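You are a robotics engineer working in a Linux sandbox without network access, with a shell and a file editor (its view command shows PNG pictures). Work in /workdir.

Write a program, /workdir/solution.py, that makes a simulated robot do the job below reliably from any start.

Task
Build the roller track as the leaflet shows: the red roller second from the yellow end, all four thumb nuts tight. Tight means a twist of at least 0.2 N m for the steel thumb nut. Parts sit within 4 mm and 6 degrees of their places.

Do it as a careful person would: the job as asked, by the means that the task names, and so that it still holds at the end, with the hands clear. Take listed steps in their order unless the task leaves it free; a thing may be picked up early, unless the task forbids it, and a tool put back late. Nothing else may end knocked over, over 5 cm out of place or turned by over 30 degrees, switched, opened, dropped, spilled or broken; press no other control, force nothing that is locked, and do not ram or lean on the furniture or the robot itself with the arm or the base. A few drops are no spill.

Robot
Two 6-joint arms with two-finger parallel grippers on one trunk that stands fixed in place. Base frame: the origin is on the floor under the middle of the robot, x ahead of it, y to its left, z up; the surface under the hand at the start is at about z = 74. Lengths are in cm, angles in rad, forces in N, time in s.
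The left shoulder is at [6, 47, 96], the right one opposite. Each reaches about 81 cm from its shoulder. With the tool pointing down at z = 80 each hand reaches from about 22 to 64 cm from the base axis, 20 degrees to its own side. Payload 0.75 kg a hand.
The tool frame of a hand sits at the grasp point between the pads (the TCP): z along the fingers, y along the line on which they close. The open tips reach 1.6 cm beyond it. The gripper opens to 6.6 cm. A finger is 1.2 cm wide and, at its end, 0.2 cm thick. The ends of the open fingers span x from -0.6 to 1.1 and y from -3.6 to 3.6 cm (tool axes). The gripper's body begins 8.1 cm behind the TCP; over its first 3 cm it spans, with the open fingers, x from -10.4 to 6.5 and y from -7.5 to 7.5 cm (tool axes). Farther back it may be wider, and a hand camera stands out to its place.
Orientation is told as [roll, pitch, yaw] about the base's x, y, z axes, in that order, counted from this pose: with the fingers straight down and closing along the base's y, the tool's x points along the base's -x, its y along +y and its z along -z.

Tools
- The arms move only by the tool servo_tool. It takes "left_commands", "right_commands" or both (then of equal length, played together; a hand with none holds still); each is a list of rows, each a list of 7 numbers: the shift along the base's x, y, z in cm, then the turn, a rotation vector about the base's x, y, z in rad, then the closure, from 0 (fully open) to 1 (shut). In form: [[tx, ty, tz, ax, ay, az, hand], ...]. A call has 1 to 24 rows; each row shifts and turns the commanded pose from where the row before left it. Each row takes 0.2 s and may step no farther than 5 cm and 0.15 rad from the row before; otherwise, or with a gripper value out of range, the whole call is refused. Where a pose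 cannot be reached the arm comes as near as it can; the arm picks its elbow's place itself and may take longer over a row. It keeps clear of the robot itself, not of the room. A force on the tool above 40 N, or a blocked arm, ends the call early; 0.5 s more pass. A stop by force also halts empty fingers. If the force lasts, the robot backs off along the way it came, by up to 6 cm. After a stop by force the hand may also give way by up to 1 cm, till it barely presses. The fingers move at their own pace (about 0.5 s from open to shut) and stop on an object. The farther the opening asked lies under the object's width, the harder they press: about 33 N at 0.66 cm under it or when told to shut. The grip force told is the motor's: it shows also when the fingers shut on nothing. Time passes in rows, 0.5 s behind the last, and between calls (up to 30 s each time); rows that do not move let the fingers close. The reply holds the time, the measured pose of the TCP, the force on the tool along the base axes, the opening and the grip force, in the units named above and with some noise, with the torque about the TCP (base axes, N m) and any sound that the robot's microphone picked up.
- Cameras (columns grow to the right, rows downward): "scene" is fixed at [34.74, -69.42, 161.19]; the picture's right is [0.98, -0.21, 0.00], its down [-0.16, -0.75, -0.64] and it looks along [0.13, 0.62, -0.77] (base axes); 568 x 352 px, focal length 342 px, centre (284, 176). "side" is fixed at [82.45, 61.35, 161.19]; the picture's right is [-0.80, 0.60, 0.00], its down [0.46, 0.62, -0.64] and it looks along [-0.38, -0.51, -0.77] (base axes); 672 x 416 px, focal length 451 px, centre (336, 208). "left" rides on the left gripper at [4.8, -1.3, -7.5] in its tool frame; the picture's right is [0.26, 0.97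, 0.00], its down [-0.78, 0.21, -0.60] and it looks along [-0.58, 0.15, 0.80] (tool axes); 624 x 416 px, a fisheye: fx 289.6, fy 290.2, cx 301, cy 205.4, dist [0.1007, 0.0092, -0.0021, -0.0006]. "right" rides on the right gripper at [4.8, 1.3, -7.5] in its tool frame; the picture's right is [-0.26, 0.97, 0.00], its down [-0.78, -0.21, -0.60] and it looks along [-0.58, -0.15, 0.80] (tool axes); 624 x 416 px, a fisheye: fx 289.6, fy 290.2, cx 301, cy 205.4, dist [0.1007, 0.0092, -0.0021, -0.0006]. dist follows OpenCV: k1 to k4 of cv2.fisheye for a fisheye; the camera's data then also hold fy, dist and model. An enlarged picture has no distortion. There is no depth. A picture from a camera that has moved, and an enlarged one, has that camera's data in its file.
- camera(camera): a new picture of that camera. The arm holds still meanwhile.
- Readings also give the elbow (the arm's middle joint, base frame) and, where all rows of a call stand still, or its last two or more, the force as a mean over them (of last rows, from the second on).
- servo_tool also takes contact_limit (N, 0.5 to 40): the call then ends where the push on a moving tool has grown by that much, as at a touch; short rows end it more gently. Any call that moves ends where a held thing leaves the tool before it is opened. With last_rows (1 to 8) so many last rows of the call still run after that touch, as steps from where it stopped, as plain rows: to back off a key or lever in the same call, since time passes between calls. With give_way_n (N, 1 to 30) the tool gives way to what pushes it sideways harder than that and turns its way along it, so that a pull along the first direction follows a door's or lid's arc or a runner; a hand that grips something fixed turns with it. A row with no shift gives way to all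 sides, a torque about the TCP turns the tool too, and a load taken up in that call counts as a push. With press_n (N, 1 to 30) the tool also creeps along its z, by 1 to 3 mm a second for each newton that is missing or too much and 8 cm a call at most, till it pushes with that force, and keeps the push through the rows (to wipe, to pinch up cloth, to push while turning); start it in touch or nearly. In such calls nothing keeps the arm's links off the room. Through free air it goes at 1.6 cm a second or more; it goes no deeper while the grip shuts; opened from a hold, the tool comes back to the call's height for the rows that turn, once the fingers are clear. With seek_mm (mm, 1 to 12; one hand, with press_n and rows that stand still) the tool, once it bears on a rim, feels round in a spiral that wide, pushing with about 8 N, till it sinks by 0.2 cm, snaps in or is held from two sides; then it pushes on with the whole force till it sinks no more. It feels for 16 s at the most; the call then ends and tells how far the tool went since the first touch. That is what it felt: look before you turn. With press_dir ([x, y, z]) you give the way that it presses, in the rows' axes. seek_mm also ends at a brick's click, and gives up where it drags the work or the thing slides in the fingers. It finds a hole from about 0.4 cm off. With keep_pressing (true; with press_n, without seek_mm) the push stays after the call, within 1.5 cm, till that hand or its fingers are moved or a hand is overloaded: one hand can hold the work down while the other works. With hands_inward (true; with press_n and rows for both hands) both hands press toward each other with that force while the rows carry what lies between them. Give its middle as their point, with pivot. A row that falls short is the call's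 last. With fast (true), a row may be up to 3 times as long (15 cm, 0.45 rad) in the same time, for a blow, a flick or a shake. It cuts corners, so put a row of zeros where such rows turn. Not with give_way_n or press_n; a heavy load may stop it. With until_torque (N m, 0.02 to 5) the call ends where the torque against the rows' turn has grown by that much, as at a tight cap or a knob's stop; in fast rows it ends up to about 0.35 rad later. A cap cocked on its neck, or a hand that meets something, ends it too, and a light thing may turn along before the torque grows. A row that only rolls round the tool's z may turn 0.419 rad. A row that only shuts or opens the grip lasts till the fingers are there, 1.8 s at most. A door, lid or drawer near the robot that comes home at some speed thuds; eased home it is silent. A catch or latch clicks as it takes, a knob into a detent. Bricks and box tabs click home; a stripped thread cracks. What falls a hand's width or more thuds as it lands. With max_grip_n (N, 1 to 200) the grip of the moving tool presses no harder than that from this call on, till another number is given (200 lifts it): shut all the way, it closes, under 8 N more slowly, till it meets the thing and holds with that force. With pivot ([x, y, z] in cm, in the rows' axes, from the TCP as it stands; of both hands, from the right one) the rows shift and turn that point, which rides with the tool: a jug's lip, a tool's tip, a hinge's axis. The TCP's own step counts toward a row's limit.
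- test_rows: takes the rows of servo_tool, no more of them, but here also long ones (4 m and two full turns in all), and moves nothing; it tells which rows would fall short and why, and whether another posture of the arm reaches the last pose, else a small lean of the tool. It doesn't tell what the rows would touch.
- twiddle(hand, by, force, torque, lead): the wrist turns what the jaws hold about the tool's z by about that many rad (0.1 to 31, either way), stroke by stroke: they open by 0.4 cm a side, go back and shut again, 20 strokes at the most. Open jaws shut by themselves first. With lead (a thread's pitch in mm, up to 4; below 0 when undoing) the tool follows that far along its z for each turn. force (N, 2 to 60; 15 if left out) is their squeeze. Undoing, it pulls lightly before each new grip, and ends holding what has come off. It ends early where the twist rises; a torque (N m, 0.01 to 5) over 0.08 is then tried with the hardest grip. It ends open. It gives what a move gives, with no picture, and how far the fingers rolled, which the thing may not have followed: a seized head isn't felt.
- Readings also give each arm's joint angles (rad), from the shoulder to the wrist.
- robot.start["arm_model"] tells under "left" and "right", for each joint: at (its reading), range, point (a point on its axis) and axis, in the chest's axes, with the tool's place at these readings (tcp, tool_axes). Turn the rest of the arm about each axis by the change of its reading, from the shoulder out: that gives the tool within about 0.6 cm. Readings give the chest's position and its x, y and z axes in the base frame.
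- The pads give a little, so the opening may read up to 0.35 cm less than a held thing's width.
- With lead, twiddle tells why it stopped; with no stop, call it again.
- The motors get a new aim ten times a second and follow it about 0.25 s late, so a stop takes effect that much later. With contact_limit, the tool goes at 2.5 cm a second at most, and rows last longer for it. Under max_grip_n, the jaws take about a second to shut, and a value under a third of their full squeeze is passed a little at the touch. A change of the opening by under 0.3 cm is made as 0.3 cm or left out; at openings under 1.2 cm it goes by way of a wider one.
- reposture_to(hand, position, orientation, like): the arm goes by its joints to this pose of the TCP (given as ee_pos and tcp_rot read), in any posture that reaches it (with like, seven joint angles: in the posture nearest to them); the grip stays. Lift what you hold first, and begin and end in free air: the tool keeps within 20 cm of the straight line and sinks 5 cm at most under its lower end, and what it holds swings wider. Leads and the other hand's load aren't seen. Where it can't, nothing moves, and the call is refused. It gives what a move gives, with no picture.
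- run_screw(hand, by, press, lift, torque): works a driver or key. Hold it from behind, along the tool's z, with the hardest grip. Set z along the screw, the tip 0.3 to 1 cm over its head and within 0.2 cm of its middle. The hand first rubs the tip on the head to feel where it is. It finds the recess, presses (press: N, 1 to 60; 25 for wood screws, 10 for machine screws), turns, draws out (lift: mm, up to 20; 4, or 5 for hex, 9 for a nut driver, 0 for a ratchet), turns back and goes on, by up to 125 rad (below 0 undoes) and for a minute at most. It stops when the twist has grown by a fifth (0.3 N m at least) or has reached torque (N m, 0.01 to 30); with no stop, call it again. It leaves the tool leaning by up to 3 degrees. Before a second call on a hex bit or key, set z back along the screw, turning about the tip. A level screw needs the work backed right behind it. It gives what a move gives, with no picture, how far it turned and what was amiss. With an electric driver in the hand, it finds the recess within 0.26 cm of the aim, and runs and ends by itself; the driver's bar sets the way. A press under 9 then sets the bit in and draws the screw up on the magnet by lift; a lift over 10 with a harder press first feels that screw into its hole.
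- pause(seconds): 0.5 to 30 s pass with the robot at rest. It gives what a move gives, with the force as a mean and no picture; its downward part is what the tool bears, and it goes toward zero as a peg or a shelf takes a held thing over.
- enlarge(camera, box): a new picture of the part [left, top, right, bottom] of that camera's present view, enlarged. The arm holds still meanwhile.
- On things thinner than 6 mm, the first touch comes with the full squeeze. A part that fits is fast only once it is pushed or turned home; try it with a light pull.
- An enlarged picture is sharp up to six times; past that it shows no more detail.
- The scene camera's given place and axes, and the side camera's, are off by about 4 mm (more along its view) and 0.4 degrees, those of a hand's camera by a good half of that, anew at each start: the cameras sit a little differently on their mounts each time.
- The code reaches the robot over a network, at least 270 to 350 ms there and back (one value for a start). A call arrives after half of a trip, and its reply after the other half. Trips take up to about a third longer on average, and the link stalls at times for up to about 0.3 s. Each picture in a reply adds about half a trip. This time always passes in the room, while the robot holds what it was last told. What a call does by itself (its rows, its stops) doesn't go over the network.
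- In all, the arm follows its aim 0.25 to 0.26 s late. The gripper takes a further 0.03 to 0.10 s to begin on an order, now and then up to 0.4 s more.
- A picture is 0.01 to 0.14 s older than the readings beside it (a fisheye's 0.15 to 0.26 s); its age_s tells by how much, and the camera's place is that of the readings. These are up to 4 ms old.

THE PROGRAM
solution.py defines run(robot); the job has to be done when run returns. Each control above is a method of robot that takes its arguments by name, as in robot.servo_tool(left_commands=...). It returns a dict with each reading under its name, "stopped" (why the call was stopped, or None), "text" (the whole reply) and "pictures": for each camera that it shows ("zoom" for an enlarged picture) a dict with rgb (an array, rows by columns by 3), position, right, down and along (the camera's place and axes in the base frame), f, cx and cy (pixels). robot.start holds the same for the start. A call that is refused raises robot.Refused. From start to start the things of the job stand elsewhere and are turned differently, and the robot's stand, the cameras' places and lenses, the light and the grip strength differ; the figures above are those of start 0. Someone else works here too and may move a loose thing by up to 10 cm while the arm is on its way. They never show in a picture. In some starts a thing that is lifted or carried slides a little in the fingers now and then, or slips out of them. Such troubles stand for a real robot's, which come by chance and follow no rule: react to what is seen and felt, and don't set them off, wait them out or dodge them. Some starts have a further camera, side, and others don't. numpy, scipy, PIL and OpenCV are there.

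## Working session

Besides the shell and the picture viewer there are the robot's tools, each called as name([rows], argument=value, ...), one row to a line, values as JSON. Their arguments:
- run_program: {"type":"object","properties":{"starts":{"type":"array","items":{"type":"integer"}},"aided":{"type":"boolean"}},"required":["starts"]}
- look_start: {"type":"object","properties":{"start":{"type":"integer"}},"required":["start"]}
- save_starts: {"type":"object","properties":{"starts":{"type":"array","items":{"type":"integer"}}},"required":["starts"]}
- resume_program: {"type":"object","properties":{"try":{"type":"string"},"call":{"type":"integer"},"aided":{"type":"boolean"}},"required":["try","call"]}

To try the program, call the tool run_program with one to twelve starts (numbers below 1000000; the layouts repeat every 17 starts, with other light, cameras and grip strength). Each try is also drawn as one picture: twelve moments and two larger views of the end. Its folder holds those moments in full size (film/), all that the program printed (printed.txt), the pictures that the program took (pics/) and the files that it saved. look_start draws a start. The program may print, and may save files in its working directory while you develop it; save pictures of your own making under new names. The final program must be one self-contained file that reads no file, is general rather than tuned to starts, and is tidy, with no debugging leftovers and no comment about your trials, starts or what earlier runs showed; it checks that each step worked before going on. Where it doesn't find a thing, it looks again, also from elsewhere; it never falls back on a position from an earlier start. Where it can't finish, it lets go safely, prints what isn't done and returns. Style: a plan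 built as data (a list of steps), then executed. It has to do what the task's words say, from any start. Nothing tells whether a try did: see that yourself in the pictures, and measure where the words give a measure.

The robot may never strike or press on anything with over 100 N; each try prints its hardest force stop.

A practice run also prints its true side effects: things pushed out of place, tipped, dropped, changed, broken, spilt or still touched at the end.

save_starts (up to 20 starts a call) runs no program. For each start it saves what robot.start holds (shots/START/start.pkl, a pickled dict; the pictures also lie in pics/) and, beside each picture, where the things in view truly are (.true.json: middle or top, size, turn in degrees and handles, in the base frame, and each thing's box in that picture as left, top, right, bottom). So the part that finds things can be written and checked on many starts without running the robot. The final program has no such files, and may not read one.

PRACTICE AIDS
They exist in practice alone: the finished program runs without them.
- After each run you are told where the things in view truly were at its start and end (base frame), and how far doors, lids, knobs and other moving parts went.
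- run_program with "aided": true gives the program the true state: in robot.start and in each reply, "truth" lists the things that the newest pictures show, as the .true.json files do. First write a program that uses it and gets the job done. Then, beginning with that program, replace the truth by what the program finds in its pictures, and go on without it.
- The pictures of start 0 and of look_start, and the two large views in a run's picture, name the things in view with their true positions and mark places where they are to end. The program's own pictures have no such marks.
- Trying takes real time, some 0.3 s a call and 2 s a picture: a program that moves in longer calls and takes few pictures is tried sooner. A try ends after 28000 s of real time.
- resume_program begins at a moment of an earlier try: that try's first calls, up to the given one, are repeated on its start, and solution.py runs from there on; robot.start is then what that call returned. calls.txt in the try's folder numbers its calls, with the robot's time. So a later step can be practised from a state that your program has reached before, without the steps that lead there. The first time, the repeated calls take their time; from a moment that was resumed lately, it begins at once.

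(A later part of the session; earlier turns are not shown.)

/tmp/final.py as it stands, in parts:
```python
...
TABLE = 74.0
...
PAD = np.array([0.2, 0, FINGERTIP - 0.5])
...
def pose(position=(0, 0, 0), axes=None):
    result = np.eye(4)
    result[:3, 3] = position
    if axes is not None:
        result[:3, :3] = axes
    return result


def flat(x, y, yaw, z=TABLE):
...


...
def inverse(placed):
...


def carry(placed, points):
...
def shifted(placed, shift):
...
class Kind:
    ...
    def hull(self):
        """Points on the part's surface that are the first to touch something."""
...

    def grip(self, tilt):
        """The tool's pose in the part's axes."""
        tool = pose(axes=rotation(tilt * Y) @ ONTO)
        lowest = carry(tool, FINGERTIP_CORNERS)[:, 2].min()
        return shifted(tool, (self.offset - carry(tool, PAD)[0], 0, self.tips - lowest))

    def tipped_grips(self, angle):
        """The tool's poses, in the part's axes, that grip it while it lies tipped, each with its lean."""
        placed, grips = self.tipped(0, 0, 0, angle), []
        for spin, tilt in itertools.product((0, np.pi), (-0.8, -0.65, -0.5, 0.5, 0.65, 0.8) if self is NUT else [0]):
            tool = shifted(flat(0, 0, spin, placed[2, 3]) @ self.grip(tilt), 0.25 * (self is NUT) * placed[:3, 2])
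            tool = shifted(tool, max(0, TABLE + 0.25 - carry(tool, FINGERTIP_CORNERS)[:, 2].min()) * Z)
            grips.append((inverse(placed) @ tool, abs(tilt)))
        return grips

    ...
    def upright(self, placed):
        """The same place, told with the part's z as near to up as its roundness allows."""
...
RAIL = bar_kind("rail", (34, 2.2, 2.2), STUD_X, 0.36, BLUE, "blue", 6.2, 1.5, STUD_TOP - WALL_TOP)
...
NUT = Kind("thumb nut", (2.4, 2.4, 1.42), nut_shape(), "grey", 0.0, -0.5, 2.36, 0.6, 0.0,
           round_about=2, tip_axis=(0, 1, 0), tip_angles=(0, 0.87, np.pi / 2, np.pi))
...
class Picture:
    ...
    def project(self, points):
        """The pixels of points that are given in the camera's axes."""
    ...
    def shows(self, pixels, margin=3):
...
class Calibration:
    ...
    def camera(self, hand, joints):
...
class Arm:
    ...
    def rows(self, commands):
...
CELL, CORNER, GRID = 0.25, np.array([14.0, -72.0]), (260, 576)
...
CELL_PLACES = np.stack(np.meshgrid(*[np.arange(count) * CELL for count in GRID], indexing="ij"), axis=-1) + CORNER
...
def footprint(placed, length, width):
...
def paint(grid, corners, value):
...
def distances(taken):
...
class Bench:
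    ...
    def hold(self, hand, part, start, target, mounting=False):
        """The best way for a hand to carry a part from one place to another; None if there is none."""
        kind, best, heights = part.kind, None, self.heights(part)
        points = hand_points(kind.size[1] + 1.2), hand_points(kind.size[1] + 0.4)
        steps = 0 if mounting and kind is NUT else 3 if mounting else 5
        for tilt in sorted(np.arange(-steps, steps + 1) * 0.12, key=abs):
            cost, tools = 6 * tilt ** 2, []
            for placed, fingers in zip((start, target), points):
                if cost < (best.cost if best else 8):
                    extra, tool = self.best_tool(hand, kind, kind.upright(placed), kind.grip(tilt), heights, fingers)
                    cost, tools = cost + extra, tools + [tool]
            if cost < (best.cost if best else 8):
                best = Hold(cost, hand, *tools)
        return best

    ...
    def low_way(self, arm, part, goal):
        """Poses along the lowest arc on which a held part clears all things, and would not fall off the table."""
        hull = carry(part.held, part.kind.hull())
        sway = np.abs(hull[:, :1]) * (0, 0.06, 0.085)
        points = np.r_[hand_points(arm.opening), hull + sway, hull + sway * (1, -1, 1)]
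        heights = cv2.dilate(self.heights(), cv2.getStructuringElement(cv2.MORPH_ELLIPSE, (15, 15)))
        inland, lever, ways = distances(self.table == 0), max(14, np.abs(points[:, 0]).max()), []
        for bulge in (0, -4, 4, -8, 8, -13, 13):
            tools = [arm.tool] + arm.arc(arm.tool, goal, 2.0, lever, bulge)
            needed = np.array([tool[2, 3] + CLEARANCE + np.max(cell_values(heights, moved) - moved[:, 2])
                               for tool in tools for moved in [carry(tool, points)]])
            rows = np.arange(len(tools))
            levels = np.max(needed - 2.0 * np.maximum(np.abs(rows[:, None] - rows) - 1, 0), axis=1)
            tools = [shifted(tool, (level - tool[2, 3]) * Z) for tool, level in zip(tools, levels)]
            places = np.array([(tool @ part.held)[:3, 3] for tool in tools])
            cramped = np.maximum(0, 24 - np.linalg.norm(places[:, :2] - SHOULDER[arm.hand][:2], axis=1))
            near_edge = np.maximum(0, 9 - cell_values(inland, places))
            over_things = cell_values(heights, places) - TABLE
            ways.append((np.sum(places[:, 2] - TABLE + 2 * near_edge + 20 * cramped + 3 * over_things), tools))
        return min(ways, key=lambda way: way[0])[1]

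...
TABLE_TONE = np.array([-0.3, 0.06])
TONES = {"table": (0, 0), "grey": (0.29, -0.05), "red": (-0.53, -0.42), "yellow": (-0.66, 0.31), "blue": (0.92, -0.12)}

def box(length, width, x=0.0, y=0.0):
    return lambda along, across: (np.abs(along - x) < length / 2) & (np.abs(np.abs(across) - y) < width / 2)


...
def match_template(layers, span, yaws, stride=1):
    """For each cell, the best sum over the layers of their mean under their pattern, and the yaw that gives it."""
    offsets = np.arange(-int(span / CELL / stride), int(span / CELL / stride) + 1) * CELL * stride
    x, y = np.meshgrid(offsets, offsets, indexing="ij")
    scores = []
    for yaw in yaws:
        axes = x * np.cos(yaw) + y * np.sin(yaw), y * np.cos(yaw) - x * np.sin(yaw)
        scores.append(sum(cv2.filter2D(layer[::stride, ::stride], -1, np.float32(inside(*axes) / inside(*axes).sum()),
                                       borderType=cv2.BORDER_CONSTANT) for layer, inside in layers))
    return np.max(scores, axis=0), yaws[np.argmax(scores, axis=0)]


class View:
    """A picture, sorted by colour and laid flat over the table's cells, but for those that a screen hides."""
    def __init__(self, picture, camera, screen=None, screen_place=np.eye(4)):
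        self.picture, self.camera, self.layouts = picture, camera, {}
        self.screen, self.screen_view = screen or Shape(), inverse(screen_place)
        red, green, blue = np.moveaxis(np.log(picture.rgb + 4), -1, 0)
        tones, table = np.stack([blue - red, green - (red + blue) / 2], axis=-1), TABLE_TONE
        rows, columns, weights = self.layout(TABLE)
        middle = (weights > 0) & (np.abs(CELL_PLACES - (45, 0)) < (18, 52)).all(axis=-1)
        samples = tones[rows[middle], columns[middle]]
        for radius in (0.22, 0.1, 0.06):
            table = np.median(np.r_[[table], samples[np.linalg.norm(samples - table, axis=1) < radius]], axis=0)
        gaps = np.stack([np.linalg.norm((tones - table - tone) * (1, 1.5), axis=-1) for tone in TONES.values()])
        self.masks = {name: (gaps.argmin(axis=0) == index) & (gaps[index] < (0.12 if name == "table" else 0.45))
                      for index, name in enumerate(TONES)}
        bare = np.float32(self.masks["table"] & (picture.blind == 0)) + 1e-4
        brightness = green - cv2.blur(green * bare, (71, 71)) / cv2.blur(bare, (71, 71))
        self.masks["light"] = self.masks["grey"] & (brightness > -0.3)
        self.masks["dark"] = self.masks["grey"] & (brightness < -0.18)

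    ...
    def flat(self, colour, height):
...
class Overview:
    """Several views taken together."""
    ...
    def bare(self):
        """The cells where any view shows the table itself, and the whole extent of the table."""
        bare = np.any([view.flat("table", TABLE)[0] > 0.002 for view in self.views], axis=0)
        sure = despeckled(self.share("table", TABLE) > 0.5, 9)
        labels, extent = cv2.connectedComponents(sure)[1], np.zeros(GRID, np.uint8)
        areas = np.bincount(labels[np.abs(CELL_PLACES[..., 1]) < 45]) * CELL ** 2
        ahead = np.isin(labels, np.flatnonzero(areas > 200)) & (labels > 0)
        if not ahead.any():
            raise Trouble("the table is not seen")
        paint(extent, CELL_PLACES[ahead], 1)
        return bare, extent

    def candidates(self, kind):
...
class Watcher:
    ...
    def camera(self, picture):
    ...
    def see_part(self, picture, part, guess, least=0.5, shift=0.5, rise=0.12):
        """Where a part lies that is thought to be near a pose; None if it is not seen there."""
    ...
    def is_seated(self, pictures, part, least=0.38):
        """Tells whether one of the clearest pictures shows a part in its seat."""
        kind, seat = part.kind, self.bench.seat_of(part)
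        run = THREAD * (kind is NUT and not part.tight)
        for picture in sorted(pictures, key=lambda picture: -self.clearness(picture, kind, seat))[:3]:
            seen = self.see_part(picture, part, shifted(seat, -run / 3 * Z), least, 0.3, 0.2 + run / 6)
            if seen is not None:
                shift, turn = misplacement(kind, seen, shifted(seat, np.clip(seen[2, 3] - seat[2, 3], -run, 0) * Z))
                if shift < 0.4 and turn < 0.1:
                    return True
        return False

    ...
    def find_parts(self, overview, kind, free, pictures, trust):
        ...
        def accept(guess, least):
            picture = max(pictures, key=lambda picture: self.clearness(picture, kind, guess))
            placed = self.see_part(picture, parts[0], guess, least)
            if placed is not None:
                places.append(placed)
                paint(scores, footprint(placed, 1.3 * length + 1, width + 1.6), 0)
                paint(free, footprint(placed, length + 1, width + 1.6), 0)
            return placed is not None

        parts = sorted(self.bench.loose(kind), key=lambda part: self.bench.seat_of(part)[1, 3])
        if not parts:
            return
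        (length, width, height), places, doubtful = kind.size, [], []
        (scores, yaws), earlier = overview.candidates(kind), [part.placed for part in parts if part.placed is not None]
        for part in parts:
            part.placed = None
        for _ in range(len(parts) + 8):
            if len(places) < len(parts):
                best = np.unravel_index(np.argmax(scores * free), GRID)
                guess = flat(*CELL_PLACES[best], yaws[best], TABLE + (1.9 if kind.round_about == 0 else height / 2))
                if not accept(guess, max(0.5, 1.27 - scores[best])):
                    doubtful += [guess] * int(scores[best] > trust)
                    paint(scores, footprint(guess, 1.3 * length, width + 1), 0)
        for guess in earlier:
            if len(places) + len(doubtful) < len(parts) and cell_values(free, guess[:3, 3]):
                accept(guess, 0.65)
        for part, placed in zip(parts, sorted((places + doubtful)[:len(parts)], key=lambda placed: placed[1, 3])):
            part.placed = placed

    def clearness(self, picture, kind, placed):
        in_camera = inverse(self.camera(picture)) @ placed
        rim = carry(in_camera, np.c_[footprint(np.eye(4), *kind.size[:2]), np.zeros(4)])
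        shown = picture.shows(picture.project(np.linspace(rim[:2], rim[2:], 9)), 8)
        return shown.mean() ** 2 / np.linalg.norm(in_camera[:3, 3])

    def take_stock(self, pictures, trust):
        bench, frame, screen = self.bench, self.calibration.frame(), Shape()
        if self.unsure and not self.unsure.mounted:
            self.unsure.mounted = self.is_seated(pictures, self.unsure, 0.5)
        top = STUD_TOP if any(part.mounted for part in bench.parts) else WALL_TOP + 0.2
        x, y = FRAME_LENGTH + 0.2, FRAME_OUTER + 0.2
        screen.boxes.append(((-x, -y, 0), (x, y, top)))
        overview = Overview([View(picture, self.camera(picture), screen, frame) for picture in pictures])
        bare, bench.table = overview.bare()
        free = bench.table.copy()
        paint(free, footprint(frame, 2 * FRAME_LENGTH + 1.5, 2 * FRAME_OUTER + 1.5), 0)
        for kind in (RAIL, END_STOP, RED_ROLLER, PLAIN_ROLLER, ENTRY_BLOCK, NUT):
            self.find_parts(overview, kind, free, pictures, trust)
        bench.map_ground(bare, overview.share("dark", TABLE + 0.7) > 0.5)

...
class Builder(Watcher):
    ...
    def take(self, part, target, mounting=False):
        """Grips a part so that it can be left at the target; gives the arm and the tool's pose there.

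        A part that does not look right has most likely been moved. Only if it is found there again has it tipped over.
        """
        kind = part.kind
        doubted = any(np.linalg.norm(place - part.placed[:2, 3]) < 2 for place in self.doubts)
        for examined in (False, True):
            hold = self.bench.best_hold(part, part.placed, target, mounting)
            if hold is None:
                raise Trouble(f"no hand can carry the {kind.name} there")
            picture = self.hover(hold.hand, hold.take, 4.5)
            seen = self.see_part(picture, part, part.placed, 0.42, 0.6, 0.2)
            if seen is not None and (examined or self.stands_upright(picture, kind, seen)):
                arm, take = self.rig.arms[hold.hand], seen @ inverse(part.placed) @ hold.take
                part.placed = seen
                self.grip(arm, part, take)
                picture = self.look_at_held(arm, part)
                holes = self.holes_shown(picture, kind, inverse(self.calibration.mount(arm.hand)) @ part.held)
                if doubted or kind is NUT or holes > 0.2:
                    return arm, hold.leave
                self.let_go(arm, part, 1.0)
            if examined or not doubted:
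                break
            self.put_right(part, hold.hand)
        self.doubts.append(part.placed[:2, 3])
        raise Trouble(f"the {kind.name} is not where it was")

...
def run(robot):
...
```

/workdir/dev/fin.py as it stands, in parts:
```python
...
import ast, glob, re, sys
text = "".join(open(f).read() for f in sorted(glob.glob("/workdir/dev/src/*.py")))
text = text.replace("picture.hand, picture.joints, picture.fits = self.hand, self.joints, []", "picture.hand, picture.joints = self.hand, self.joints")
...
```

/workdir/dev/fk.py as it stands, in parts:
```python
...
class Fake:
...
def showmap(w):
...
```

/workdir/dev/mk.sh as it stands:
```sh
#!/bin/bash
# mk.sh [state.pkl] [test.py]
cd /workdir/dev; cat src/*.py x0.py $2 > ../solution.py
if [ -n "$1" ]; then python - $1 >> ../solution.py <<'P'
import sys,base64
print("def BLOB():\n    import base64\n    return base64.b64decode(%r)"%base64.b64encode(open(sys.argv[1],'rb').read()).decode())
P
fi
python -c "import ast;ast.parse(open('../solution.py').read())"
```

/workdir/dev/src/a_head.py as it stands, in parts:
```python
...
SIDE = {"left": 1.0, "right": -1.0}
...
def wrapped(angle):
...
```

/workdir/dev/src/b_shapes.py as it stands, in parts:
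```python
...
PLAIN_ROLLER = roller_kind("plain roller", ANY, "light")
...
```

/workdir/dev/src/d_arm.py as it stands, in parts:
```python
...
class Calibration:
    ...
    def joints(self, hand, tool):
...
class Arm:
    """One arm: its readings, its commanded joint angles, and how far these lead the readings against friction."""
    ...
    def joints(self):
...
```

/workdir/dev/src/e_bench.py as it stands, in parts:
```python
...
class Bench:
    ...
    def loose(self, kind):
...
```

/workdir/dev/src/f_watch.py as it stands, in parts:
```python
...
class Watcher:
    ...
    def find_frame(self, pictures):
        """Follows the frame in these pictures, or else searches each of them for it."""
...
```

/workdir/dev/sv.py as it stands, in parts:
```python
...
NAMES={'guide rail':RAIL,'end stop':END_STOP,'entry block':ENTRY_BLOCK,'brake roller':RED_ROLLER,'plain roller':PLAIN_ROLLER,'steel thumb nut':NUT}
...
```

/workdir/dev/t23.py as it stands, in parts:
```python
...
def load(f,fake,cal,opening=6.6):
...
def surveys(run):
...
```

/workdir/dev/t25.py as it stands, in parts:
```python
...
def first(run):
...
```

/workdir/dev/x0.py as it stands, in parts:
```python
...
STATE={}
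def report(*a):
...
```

View /tmp/v.png

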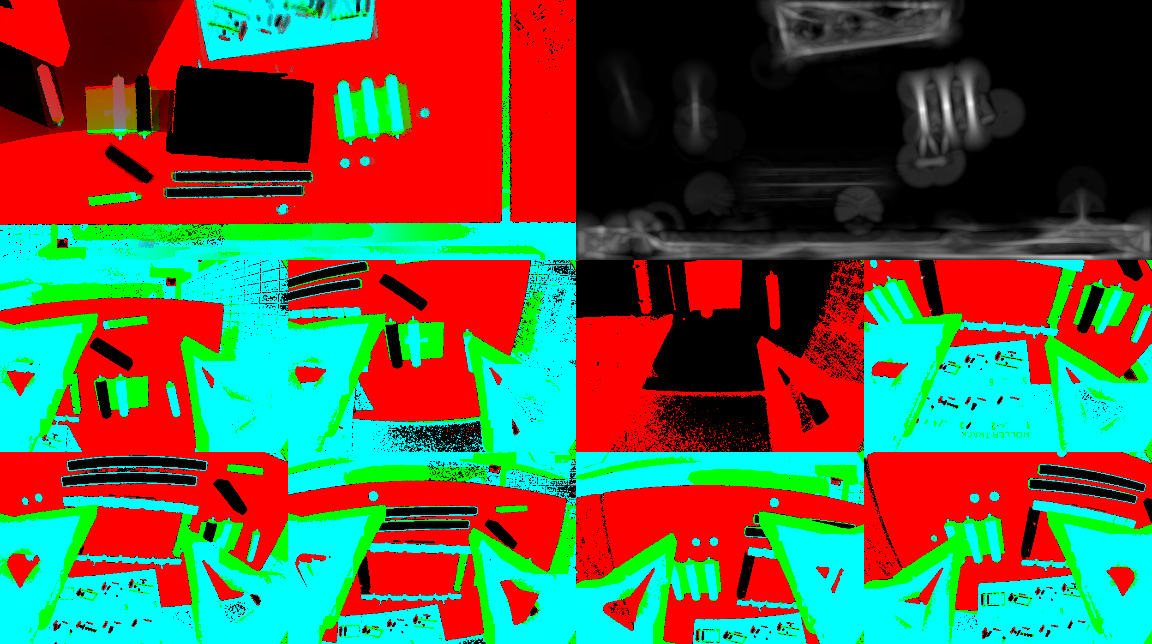

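```bash
cd /workdir/dev && cat > e5.py <<'P'
import glob
def any_sub(old,new):
    hits=[f for f in sorted(glob.glob('/workdir/dev/src/*.py')) if old in open(f).read()]
    assert len(hits)==1,(old,hits)
    t=open(hits[0]).read(); assert t.count(old)==1,(old,t.count(old))
    open(hits[0],'w').write(t.replace(old,new))
P
cp -r src old/src7; cat > p.py <<'P'
from e5 import *
any_sub('''        tones, table = np.stack([blue - red, green - (red + blue) / 2], axis=-1), TABLE_TONE
''','''        tones = np.stack([blue - red, green - (red + blue) / 2], axis=-1)
''')
any_sub('''        samples = tones[rows[middle], columns[middle]]
        for radius in (0.22, 0.1, 0.06):
            table = np.median(np.r_[[table], samples[np.linalg.norm(samples - table, axis=1) < radius]], axis=0)
''','''        table = table_tone(tones[rows[middle], columns[middle]])
''')
any_sub('''def box(length, width''','''def table_tone(samples):
    """The table's tone under the present light: the one by which most samples are either table or grey."""
    def explained(table):
        return sum(np.sum(np.all(np.abs(samples - table - TONES[name]) < (0.06, 0.15), axis=1)) * weight
                   for name, weight in (("table", 1), ("grey", 0.9)))

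    table = max(TABLE_TONE + np.linspace(-0.22, 0.22, 23)[:, None] * (1, 0), key=explained)
    for radius in (0.14, 0.1, 0.06):
        table = np.median(np.r_[[table], samples[np.linalg.norm(samples - table, axis=1) < radius]], axis=0)
    return table


def local_mean(values, weights):
    """The weighted mean round each pixel, taken from farther off where there is no weight nearby."""
    total, weight = (cv2.blur(layer, (71, 71)) + 0.1 * cv2.blur(layer, (211, 211)) for layer in (values * weights, weights))
    return total / weight


def box(length, width''')
any_sub('''    total, weight = (cv2.blur(layer, (71, 71)) + 0.1 * cv2.blur(layer, (211, 211)) for layer in (values * weights, weights))
''','''    total, weight = (cv2.blur(layer, (71, 71)) + 0.1 * cv2.blur(layer, (211, 211))
                     for layer in (values * weights, weights))
''')
any_sub('''        bare = np.float32(self.masks["table"] & (picture.blind == 0)) + 1e-4
        brightness = green - cv2.blur(green * bare, (71, 71)) / cv2.blur(bare, (71, 71))
''','''        brightness = green - local_mean(green, np.float32(self.masks["table"] & (picture.blind == 0)) + 1e-4)
''')
any_sub('''borderType=cv2.BORDER_CONSTANT) for layer''','''borderType=cv2.BORDER_REPLICATE) for layer''')
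any_sub('''        paint(extent, CELL_PLACES[ahead], 1)
''','''        paint(extent, CELL_PLACES[ahead], 1)
        extent[[0, -1]] = extent[:, [0, -1]] = 0
''')
any_sub('''        free = bench.table.copy()
''','''        free = np.uint8(distances(bench.table == 0) > 1)
''')
any_sub('''            picture = max(pictures, key=lambda picture: self.clearness(picture, kind, guess))
            placed = self.see_part(picture, parts[0], guess, least)
            if placed is not None:
                places.append(placed)
                paint(scores, footprint(placed, 1.3 * length + 1, width + 1.6), 0)
                paint(free, footprint(placed, length + 1, width + 1.6), 0)
            return placed is not None
''','''            for picture in self.clearest(pictures, kind, guess)[:2 if least <= 0.5 else 1]:
                placed = self.see_part(picture, parts[0], guess, least)
                if placed is not None:
                    places.append(placed)
                    paint(scores, footprint(placed, 1.3 * length + 1, width + 1.6), 0)
                    paint(free, footprint(placed, length + 1, width + 1.6), 0)
                    return True
            return False
''')
any_sub('''            if len(places) < len(parts):
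                best = np.unravel_index(np.argmax(scores * free), GRID)
                guess = flat(*CELL_PLACES[best], yaws[best], TABLE + (1.9 if kind.round_about == 0 else height / 2))
                report("  candidate", kind.name, "%.2f" % scores[best], guess[:2, 3])
                if not accept(guess, max(0.5, 1.27 - scores[best])):
                    doubtful += [guess] * int(scores[best] > trust)
                    paint(scores, footprint(guess, 1.3 * length, width + 1), 0)
''','''            best = np.unravel_index(np.argmax(scores * free), GRID)
            score = scores[best]
            if len(places) + sum(other > score + 0.25 for other, _ in doubtful) >= len(parts):
                break
            guess = flat(*CELL_PLACES[best], yaws[best], TABLE + (1.9 if kind.round_about == 0 else height / 2))
            report("  candidate", kind.name, "%.2f" % scores[best], guess[:2, 3])
            if not accept(guess, max(0.5, 1.27 - score)):
                doubtful += [(score, guess)] * int(score > trust)
                paint(scores, footprint(guess, 1.3 * length, width + 1), 0)
''')
any_sub('''        for part, placed in zip(parts, sorted((places + doubtful)[:len(parts)], key=lambda placed: placed[1, 3])):
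''','''        places += [guess for _, guess in doubtful]
        for part, placed in zip(parts, sorted(places[:len(parts)], key=lambda placed: placed[1, 3])):
''')
any_sub('''    def clearness(self, picture, kind, placed):
        in_camera = inverse(self.camera(picture)) @ placed
        rim = carry(in_camera, np.c_[footprint(np.eye(4), *kind.size[:2]), np.zeros(4)])
        shown = picture.shows(picture.project(np.linspace(rim[:2], rim[2:], 9)), 8)
        return shown.mean() ** 2 / np.linalg.norm(in_camera[:3, 3])
''','''    def clearest(self, pictures, kind, placed):
        """The pictures, sorted by how whole and how near they would show a part at a pose."""
        def clearness(picture):
            in_camera = inverse(self.camera(picture)) @ placed
            rim = carry(in_camera, np.c_[footprint(np.eye(4), *kind.size[:2]), np.zeros(4)])
            shown = picture.shows(picture.project(np.linspace(rim[:2], rim[2:], 9)), 8)
            return shown.mean() ** 2 / np.linalg.norm(in_camera[:3, 3])

        return sorted(pictures, key=clearness, reverse=True)
''')
any_sub('''sorted(pictures, key=lambda picture: -self.clearness(picture, kind, seat))[:3]:''','''self.clearest(pictures, kind, seat)[:3]:''')
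# middle grip
any_sub('''    def grip(self, tilt):
        """The tool's pose in the part's axes."""''','''    def grip(self, tilt, offset):
        """The tool's pose in the part's axes."""''')
any_sub('''(self.offset - carry(tool, PAD)[0], 0, self.tips - lowest))''','''(offset - carry(tool, PAD)[0], 0, self.tips - lowest))''')
any_sub('''            tool = shifted(flat(0, 0, spin, placed[2, 3]) @ self.grip(tilt), 0.25 * (self is NUT) * placed[:3, 2])
''','''            tool = shifted(flat(0, 0, spin, placed[2, 3]) @ self.grip(tilt, self.offset), 0.25 * (self is NUT) * placed[:3, 2])
''')
any_sub('''            tool = shifted(flat(0, 0, spin, placed[2, 3]) @ self.grip(tilt, self.offset), 0.25 * (self is NUT) * placed[:3, 2])
''','''            tool = flat(0, 0, spin, placed[2, 3]) @ self.grip(tilt, self.offset)
            tool = shifted(tool, 0.25 * (self is NUT) * placed[:3, 2])
''')
any_sub('''        """The best way for a hand to carry a part from one place to another; None if there is none."""
''','''        """The best way for a hand to carry a part from one place to another; None if there is none.

        A rail that need not be aimed at the studs is better taken by its middle, where its weight cannot swing it.
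        """
''')
any_sub('''        for tilt in sorted(np.arange(-steps, steps + 1) * 0.12, key=abs):
            cost, tools = 6 * tilt ** 2, []
''','''        offsets = (0, kind.offset / 2, kind.offset) if kind is RAIL and not mounting else (kind.offset,)
        for offset, tilt in itertools.product(offsets, sorted(np.arange(-steps, steps + 1) * 0.12, key=abs)):
            cost, grip, tools = 6 * tilt ** 2 + 0.4 * (offset - offsets[0]), kind.grip(tilt, offset), []
''')
any_sub('''kind.upright(placed), kind.grip(tilt), heights, fingers)''','''kind.upright(placed), grip, heights, fingers)''')
any_sub('''        sway = np.abs(hull[:, :1]) * (0, 0.06, 0.085)
''','''        sway = np.abs(hull[:, :1]) * (0, 0.06, 0.06 + 0.016 * abs(part.held[0, 3]))
''')
any_sub('''                if doubted or kind is NUT or holes > 0.2:
''','''                if doubted or kind is NUT or kind is RAIL and not mounting or holes > 0.2:
''')
P
python p.py && python fin.py /tmp/final.py && cat > t28.py <<'P'
from t25 import *
def one(run):
    b,P,T=first(run); tones=[]; tt=ld.table_tone
    def t2(s): r=tt(s); tones.append(r); return r
    ld.table_tone=t2; LOG=[]; ld.report=lambda *a:LOG.append(a)
    b.take_stock(P,.88); ld.table_tone=tt; tones=np.array(tones); bad=[]
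    for p in b.bench.parts:
        cs=[t['centre'] for t in T if sv.NAMES.get(t['name']) is p.kind]
        e=np.nan if p.placed is None or not cs else np.linalg.norm(np.array(cs)-p.placed[:3,3],axis=1).min()
        if not e<1.0: bad.append((p.kind.name,round(float(e),1)))
    c=[float(a[2]) for a in LOG if a[0]=='  candidate']
    sc=Overview([View(p,b.camera(p)) for p in P])
    return run[9:],tones[:6,0].min().round(2),tones[:6,0].max().round(2),tones[6:,0].min().round(2),tones[6:,0].max().round(2),tones[:,1].mean().round(2),len(c),min(c),bad,cv2.resize(showmap(b),None,fx=.5,fy=.5,interpolation=cv2.INTER_AREA)
if __name__=='__main__':
    runs=[r for r in sorted(os.listdir('/workdir/runs')) if r[:3] in('022','023','024')]; ims=[]
    with Pool(2) as p:
        for r in p.imap(one,runs): print(*r[:-1]); ims.append(r[-1])
    cv2.imwrite('/tmp/v.png',np.vstack([np.hstack(ims[i:i+4]) for i in range(0,36,4)]))
P
python t28.py
```

```text
2072 lines; longest 120 ; over 120: 0
404 -0.41 -0.4 -0.34 -0.32 0.08 14 0.93 []
405 -0.31 -0.29 -0.35 -0.33 0.06 14 0.94 []
406 -0.29 -0.28 -0.31 -0.3 0.06 14 0.94 []
407 -0.35 -0.34 -0.24 -0.23 0.07 14 0.92 []
408 -0.31 -0.29 -0.25 -0.24 0.08 14 0.91 [('red roller', 1.1)]
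409 -0.32 -0.31 -0.3 -0.29 0.08 14 0.94 []
410 -0.42 -0.39 -0.34 -0.32 0.08 14 0.94 []
411 -0.35 -0.31 -0.42 -0.41 0.08 14 0.92 []
412 -0.21 -0.16 -0.33 -0.32 0.05 14 0.93 []
413 -0.25 -0.23 -0.24 -0.23 0.07 14 0.9 []
414 -0.35 -0.33 -0.36 -0.34 0.08 14 0.91 [('red roller', 1.0), ('plain roller', 1.2), ('plain roller', 1.4), ('entry block', 1.1)]
415 -0.22 -0.19 -0.16 -0.15 0.05 14 0.88 []
416 -0.31 -0.28 -0.22 -0.21 0.06 14 0.87 []
417 -0.33 -0.32 -0.39 -0.38 0.08 14 0.95 [('red roller', 1.2), ('plain roller', 1.0), ('plain roller', 1.1), ('plain roller', 1.2), ('plain roller', 1.2), ('end stop', 1.1), ('entry block', 1.1)]
418 -0.2 -0.19 -0.32 -0.29 0.06 14 0.88 []
419 -0.39 -0.37 -0.39 -0.38 0.06 14 0.93 []
420 -0.36 -0.34 -0.38 -0.37 0.07 14 0.88 []
421 -0.33 -0.31 -0.35 -0.34 0.07 14 0.93 []
422 -0.32 -0.29 -0.33 -0.32 0.05 14 0.93 []
423 -0.35 -0.33 -0.33 -0.32 0.06 14 0.94 []
424 -0.35 -0.33 -0.4 -0.38 0.08 14 0.94 []
425 -0.38 -0.34 -0.36 -0.35 0.05 14 0.83 []
426 -0.25 -0.23 -0.27 -0.26 0.05 14 0.94 []
427 -0.25 -0.2 -0.37 -0.36 0.05 14 0.9 []
1000 -0.18 -0.15 -0.36 -0.35 0.09 14 0.94 []
1001 -0.38 -0.34 -0.24 -0.22 0.06 14 0.82 []
1002 -0.33 -0.31 -0.3 -0.29 0.06 14 0.93 []
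1003 -0.35 -0.33 -0.29 -0.28 0.06 14 0.94 []
1004 -0.26 -0.25 -0.32 -0.31 0.06 14 0.93 []
1005 -0.42 -0.39 -0.37 -0.36 0.06 14 0.94 []
1006 -0.33 -0.3 -0.34 -0.33 0.08 14 0.94 []
1007 -0.28 -0.22 -0.29 -0.28 0.04 14 0.93 []
1008 -0.33 -0.32 -0.34 -0.32 0.06 14 0.92 []
1009 -0.31 -0.3 -0.3 -0.29 0.06 14 0.92 []
1010 -0.33 -0.3 -0.29 -0.28 0.05 14 0.91 []
1011 -0.38 -0.36 -0.41 -0.4 0.06 14 0.85 []
```

View /tmp/v.png

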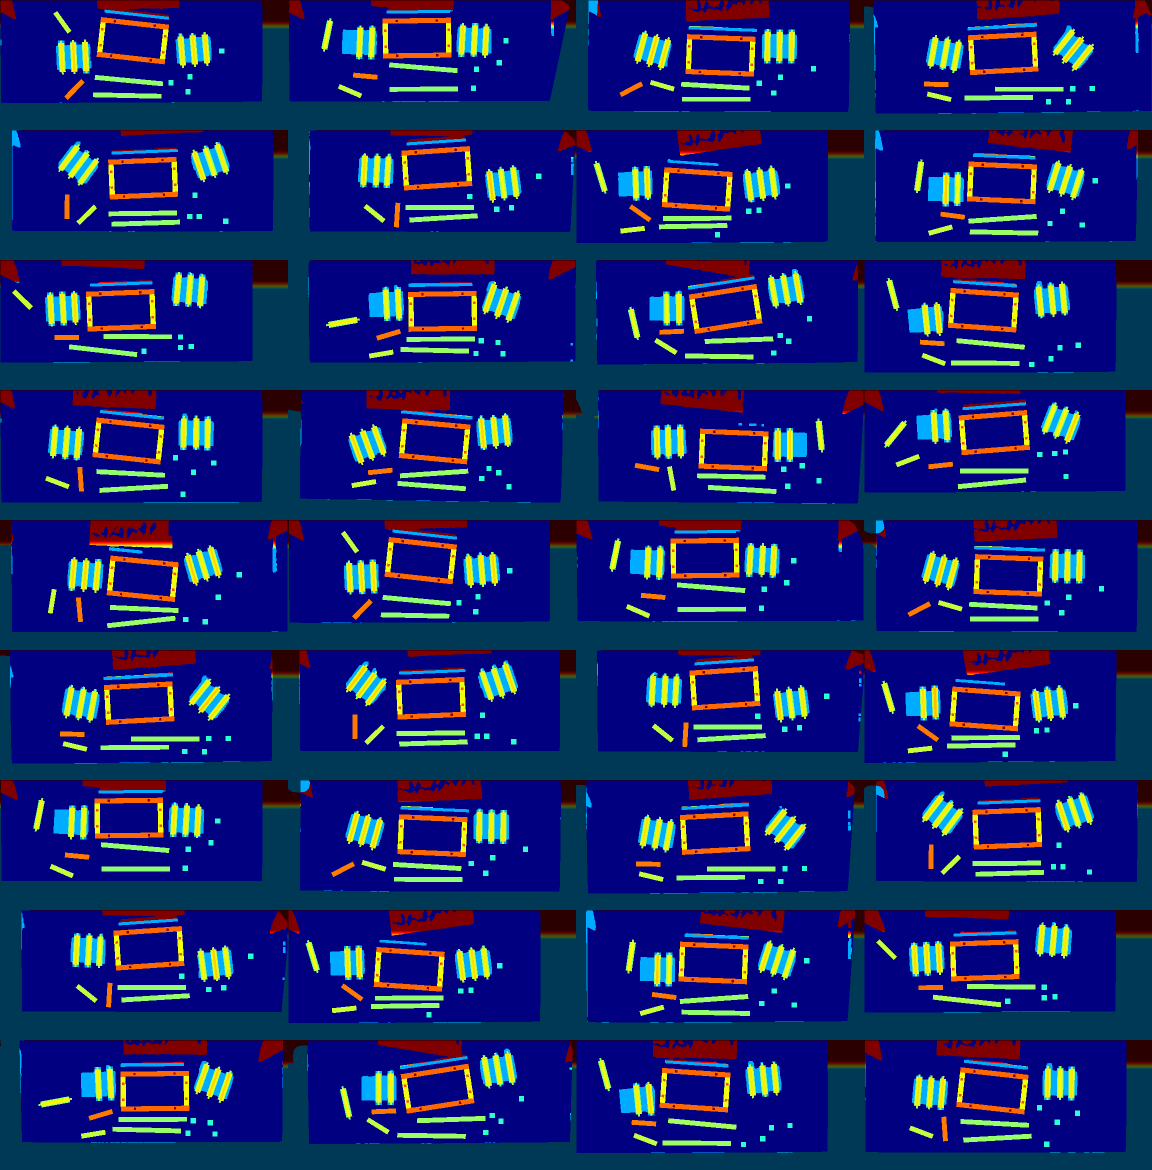

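```bash
cd /workdir/dev && sed -i 's/Pool(4)/Pool(2)/; s/if not e<1.0/if not e<1.6/' sv.py && python sv.py $(ls ../runs | grep '^02[23]') | grep -v '\[\] \[\]$' | cut -c1-260; for s in 1004 1006 1007; do echo $s; python - $s <<'P'
import sys
from t23 import *
print([s[0][-12:-9] for s in surveys('024_start'+sys.argv[1])])
P
done
```

```text
022_start404 37 [] ['plain 0.97/0.64']
022_start405 37 [] ['plain 0.97/0.61']
022_start405 257 [] ['plain 0.97/0.64']
022_start407 221 [] ['plain 0.95/0.63']
022_start408 463 [('entry block', nan, None)] ['entry 0.82/0.37', 'entry 0.62/0.36', 'entry 0.59/0.33', 'entry 0.59/0.30', 'entry 0.56/0.33', 'E entry0.17']
022_start408 488 [] ['entry 0.91/0.45']
022_start408 520 [('entry block', nan, None)] ['entry 0.84/0.37', 'entry 0.62/0.37', 'entry 0.60/0.30', 'entry 0.60/0.31', 'entry 0.58/0.29', 'E entry0.37']
022_start408 545 [] ['entry 0.91/0.44', 'thumb 1.00/0.64']
022_start410 62 [] ['plain 0.97/0.53']
022_start410 283 [] ['plain 0.98/0.59']
022_start411 37 [] ['plain 0.99/0.54']
022_start411 93 [] ['plain 0.99/0.50']
022_start411 260 [] ['plain 0.99/0.55']
022_start413 37 [] ['plain 0.96/0.59']
022_start413 242 [] ['plain 0.96/0.57']
022_start414 120 [] ['plain 0.99/0.64']
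022_start414 267 [] ['plain 0.99/0.62']
022_start414 336 [] ['plain 0.99/0.62']
022_start415 37 [] ['plain 0.97/0.60']
022_start415 91 [] ['plain 0.97/0.52']
022_start415 244 [] ['plain 0.97/0.58']
023_start417 1027 [] ['thumb 0.74/0.59']
023_start418 37 [] ['plain 0.99/0.64']
023_start419 37 [] ['plain 0.97/0.61']
023_start419 229 [] ['plain 0.97/0.56']
023_start422 37 [] ['plain 0.99/0.61']
023_start422 225 [] ['plain 0.98/0.60']
023_start423 227 [] ['plain 0.91/0.62']
023_start424 695 [] ['thumb 0.84/0.64']
1004
['006', '225', '320', '349']
1006
['006', '240', '520', '875', '087']
1007
['006', '236', '838']
```

```bash
cd /workdir/dev && cat > t29.py <<'P'
from t25 import *
run='024_start1004'
b,P,T=first(run); b.take_stock(P,.88); fake=Fake(run); S=surveys(run)
for s in S[1:3]:
    P=[load(f,fake,b.calibration) for f in s]; b.find_frame(P); ld.report=lambda *a:print(*a) if 'plain' in str(a) else None
    b.take_stock(P,.88); print([p.placed[:2,3] for p in b.bench.loose(PLAIN_ROLLER)]); ld.report=lambda *a:None
P
python t29.py; echo OLD; mv src src_new; cp -r old/src7 src; python t29.py; rm -r src; mv src_new src
cd ../runs; ls 024_start1006/pics | grep png | awk -F_ '$1>770 && $1<880' | tr '\n' ' '; echo;  ls 024_start1007/pics | grep png | awk -F_ '$1>780 && $1<900' | tr '\n' ' '; grep -n reposture 024_start1006/calls.txt | awk '{printf "%s@%s ",$1,$2}' | sed 's/[0-9]*://g'
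```

```text
  candidate plain roller 0.99 [ 53.   -41.75]
  part plain roller q 0.80 n 136 [-3.38  1.9  -0.95 -0.   -2.09 -5.94]
  candidate plain roller 0.98 [ 52.25 -35.5 ]
  part plain roller q 0.77 n 136 [ -3.86  -0.02  -1.22  -0.    -1.26 -11.19]
  candidate plain roller 0.98 [ 51.5 -29.5]
  part plain roller q 0.93 n 137 [ -4.9   -1.33   2.27  -0.    -0.36 -13.06]
  candidate plain roller 0.98 [59.25 33.75]
  part plain roller q 0.85 n 136 [ 3.46  2.   -1.54 -0.    1.29 15.31]
  candidate plain roller 0.96 [59.  27.5]
  part plain roller q 0.75 n 134 [ 3.99  0.22 -1.58 -0.    0.48 14.01]
[array([ 52.64, -41.61]), array([ 51.87, -35.55]), array([ 51.03, -29.7 ]), array([58.6, 27.5]), array([58.89, 33.57])]
  candidate plain roller 0.98 [ 52.25 -35.5 ]
  part plain roller q 0.69 n 138 [ -4.87  -1.27   2.22  -0.    -1.65 -11.95]
  candidate plain roller 0.98 [59.25 33.75]
  part plain roller q 0.86 n 136 [ 3.21  1.89 -1.57  0.    1.13 13.93]
  candidate plain roller 0.97 [ 51.5 -29.5]
  part plain roller q 0.93 n 137 [ -5.06  -1.4    2.54  -0.    -1.04 -13.87]
  candidate plain roller 0.95 [59.  27.5]
  part plain roller q 0.76 n 134 [ 3.72  0.01 -1.48 -0.    0.3  18.69]
  candidate plain roller 0.93 [ 53. -42.]
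  part plain roller q 0.81 n 136 [-3.51  3.99 -1.59  0.   -1.3  -8.72]
[array([ 52.6 , -41.65]), array([ 51.78, -35.69]), array([ 51.02, -29.71]), array([58.63, 27.52]), array([58.92, 33.58])]
OLD
  candidate plain roller 0.96 [ 51.5 -29.5]
  part plain roller q 0.93 n 137 [ -4.9   -1.33   2.27  -0.    -0.36 -13.06]
  candidate plain roller 0.96 [59.  27.5]
  part plain roller q 0.75 n 134 [ 3.99  0.22 -1.58 -0.    0.48 14.01]
  candidate plain roller 0.94 [59.25 33.5 ]
  part plain roller q 0.47 n 135 [ -4.61   3.8    1.3    0.    -0.94 -45.84]
  candidate plain roller 0.89 [ 53.   -41.75]
  part plain roller q 0.80 n 136 [-3.38  1.9  -0.95 -0.   -2.09 -5.94]
  candidate plain roller 0.84 [ 52.25 -35.25]
  part plain roller q 0.70 n 138 [ -5.09  -3.54   2.14  -0.    -1.17 -12.87]
  candidate plain roller 0.52 [ 77.5  -15.25]
  part plain roller q 0.53 n 140 [ 9.23  0.17 -1.57 -0.    1.44 30.74]
  candidate plain roller 0.50 [77.25 15.  ]
  part plain roller q 0.49 n 140 [ -5.19   7.14  -2.92   0.    -0.4  -12.13]
  candidate plain roller 0.49 [74.75 15.  ]
  part plain roller q 0.56 n 140 [-6.24 -9.8   3.92 -0.    1.27 47.92]
  candidate plain roller 0.49 [ 74.5 -15. ]
  part plain roller q 0.38 n 142 [  9.26 -10.54   3.49  -0.    -0.44 -10.53]
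  candidate plain roller 0.43 [74.25 -1.75]
  part plain roller q 0.56 n 71 [-0.    9.9  -4.04 -0.    1.42 45.03]
  candidate plain roller 0.42 [77.5 -4. ]
  part plain roller q 0.42 n 140 [ -5.32   9.83  -3.77   0.    -2.64 -63.61]
  candidate plain roller 0.40 [56. 61.]
  part plain roller q 0.44 n 138 [-2.98  5.66  0.78 -0.    0.18 -4.9 ]
  candidate plain roller 0.39 [ 51.   -38.75]
  part plain roller q 0.26 n 134 [ 2.79  3.35 -0.03 -0.    0.61  0.31]
[array([ 52.64, -41.61]), array([ 51.79, -35.67]), array([ 51.03, -29.7 ]), array([58.6, 27.5]), array([59.25, 33.5 ])]
  candidate plain roller 0.95 [ 51.5 -29.5]
  part plain roller q 0.93 n 137 [ -5.06  -1.4    2.54  -0.    -1.04 -13.87]
  candidate plain roller 0.95 [59.  27.5]
  part plain roller q 0.76 n 134 [ 3.72  0.01 -1.48 -0.    0.3  18.69]
  candidate plain roller 0.93 [59.25 33.5 ]
  part plain roller q 0.93 n 113 [ -4.61   1.59   0.3    0.    -2.66 -56.65]
  candidate plain roller 0.84 [ 53. -42.]
  part plain roller q 0.81 n 136 [-3.51  3.99 -1.59  0.   -1.3  -8.72]
  candidate plain roller 0.81 [ 52.25 -35.25]
  part plain roller q 0.68 n 138 [ -5.26  -3.56   2.44   0.    -1.36 -12.36]
[array([ 52.6 , -41.65]), array([ 51.78, -35.67]), array([ 51.02, -29.71]), array([58.63, 27.52]), array([58.79, 33.66])]
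875_left.png 877_left.png 879_left.png 
807_right.png 809_right.png 814_right.png 816_right.png 823_right.png 825_right.png 831_right.png 838_left.png 840_left.png 842_left.png 844_left.png 846_left.png 848_left.png 851_right.png 853_right.png 855_right.png 857_right.png 859_right.png 861_right.png 863_right.png 1@1.0 2@2.1 202@370.6 203@371.7 469@780.5 470@781.5 574@943.4 595@1045.4 615@1078.9 634@1111.0 653@1142.8 699@1211.7 732@1325.0 753@1359.8 773@1392.5 791@1423.2 812@1459.8 813@1460.8 843@1506.0 850@1517.7 870@1551.6 917@1625.7 951@1735.9 972@1770.5 990@1801.5 1019@1849.9 1020@1851.0 1069@1922.0 1094@2023.3 1114@2056.7 
```

```bash
cd /workdir/dev && python m.py 024_start1007 3 0.7 814_ 816_ 823_ 825_ 831_ 853_; ls ../runs/024_start1007/pics | grep png | awk -F_ '$1>860' | tr '\n' ' '; grep -h snug ../runs/02[23]*/report.txt | awk '{f=$(NF-1); if (f<25) print}' | cut -c13-140 | head -40
```

```text
861_right.png 863_right.png 929_right.png 931_right.png 933_right.png 935_right.png 938_left.png 940_left.png 942_left.png    snug [0.0, 0.05, 0.06, 0.15, 0.19, 0.23, 0.12, 0.14, 0.11, 0.05, 0.02, 0.06, 0.1] 21.0 2.35
   snug [0.0, 0.13, -0.03, 0.11, 0.2, 0.29, 0.26, 0.15, 0.16, 0.19, 0.03, -0.03, 0.06] 21.7 2.35
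   snug [0.0, 0.14, 0.28, 0.25, 0.17, 0.17, 0.15, 0.14, 0.12, 0.05, 0.11, 0.17, 0.24] 21.7 2.34
   snug [0.0, 0.09, 0.14, 0.17, 0.22, 0.13, 0.14, 0.14, 0.1, 0.05, 0.02, 0.04, 0.14] 22.0 2.35
   snug [0.0, 0.05, 0.05, 0.11, 0.21, 0.29, 0.16, 0.08, 0.21, 0.05, 0.01, -0.04, 0.04] 22.0 2.35
   snug [0.0, 0.04, 0.03, 0.1, 0.15, 0.17, 0.14, 0.16, 0.12, 0.11, 0.08, 0.06, 0.09] 21.5 2.35
   snug [0.0, 0.12, 0.02, -0.05, 0.17, 0.16, 0.17, 0.36, 0.31] 21.9 2.38
   snug [0.0, 0.05, 0.14, 0.14, 0.2, 0.26, 0.18, 0.21, 0.2, 0.13, 0.09, 0.09, 0.11] 22.2 2.35
   snug [0.0, 0.13, 0.03, 0.05, 0.09, 0.14, 0.27, 0.2, 0.17, 0.18, 0.13, 0.09, 0.03] 22.5 2.37
   snug [0.0, 0.09, 0.13, 0.08, 0.03, 0.17, 0.3, 0.28] 21.8 2.37
   snug [0.0, 0.08, 0.17, 0.06, 0.06, 0.08, 0.12, 0.27, 0.25, 0.24, 0.15, 0.08, 0.12] 24.1 2.4
   snug [0.0, 0.08, 0.12, 0.17, 0.11, 0.2, 0.22, 0.21, 0.26, 0.16, 0.17, 0.13, 0.06] 24.2 2.38
   snug [0.0, 0.11, 0.14, 0.12, 0.07, 0.04, 0.15, 0.23, 0.29, 0.19, 0.18, 0.13, 0.1] 24.0 2.4
   snug [0.0, 0.04, 0.22, 0.16, 0.22, 0.27, 0.17, 0.17, 0.2, 0.06, 0.12, -0.02, 0.12] 24.3 2.35
   snug [0.0, 0.12, 0.06, 0.08, 0.18, 0.22, 0.27, 0.21, 0.18, 0.18, 0.09, 0.08, 0.07] 24.0 2.35
   snug [0.0, 0.07, 0.08, 0.05, 0.09, 0.21, 0.24, 0.23, 0.17, 0.17, 0.12, 0.1, 0.02] 23.8 2.35
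   snug [0.0, 0.22, 0.16, 0.17, 0.25, 0.07, 0.16, 0.08, 0.03, 0.06, 0.11, 0.2, 0.22] 24.2 2.35
   snug [0.0, 0.17, 0.19, 0.26, 0.23, 0.19, 0.2, 0.14, 0.1, 0.0, 0.13, 0.19, 0.25] 23.3 2.35
   snug [0.0, 0.21, 0.24, 0.2, 0.18, -0.01, -0.01, -0.02, 0.0, 0.08, 0.15, 0.24, 0.17] 24.0 2.38
   snug [0.0, 0.06, 0.19, 0.13, 0.06, 0.2, 0.05, 0.0, -0.09, -0.06, 0.17, 0.23, 0.31] 23.4 2.35
   snug [0.0, 0.19, 0.18, 0.14, 0.08, 0.1, 0.05, -0.01, -0.06, 0.08, 0.14, 0.17, 0.16] 24.1 2.36
   snug [0.0, 0.08, 0.16, 0.26, 0.19, 0.19, 0.1, 0.06, -0.01, -0.04, 0.07, 0.17, 0.18] 23.9 2.35
   snug [0.0, 0.02, 0.1, 0.13, 0.17, 0.24, 0.14, 0.05, 0.03, -0.08, 0.04, 0.07, 0.17] 24.2 2.35
   snug [0.0, -0.03, 0.04, 0.2, 0.22, 0.24, 0.23, 0.17, 0.15, 0.18, -0.02, -0.03, 0.11] 24.0 2.33
   snug [0.0, 0.15, 0.19, 0.18, 0.17, 0.12, 0.04, 0.09, 0.07, 0.04, 0.04, 0.08, 0.19] 24.2 2.35
   snug [0.0, -0.06, 0.14, 0.17, 0.23, 0.13, 0.14, 0.13, 0.07, 0.04, 0.0, 0.12, 0.13] 24.5 2.35
   snug [0.0, -0.11, 0.13, 0.16, 0.25, 0.19, 0.21, 0.09, 0.0, -0.02, 0.06, 0.02, 0.15] 23.9 2.35
   snug [0.0, 0.06, -0.06, 0.09, 0.26, 0.32, 0.33] 23.7 2.35
   snug [0.0, 0.17, 0.24, 0.23, 0.16, 0.12, 0.05, 0.1, -0.03, 0.07, 0.18, 0.23, 0.26] 24.3 2.36
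   snug [0.0, 0.15, 0.26, 0.22, 0.07, 0.2, 0.1, 0.04, 0.03, 0.0, 0.01, 0.11, 0.25] 24.0 2.35
```

View /tmp/v.png

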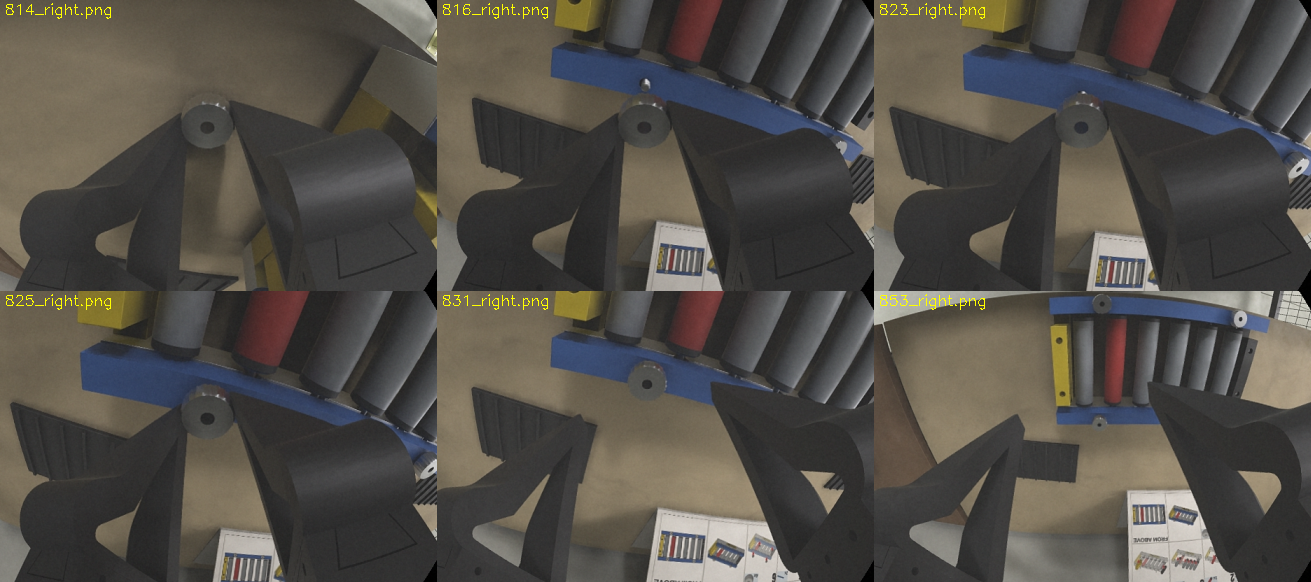

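```bash
cd /workdir/dev && cat >> x0.py <<'P'
_roll=Arm.roll
def roll2(self,angle,step=0.4,rest=0,**stop):
    r=_roll(self,angle,step,rest,**stop); R=self.rig.reply
    with open('rolls.txt','a') as f: print(STATE['calls'],self.hand,rest,self.closure,'%.4f %.4f'%(angle,wrapped(angle+SIDE[self.hand]*self.joints[5])),R[self.hand+'_ft_torque'][2],self.opening,R[self.hand+'_gripper_force'],int(bool(r)),file=f)
    return r
Arm.roll=roll2
P
./mk.sh
```

```text
(no output)
```

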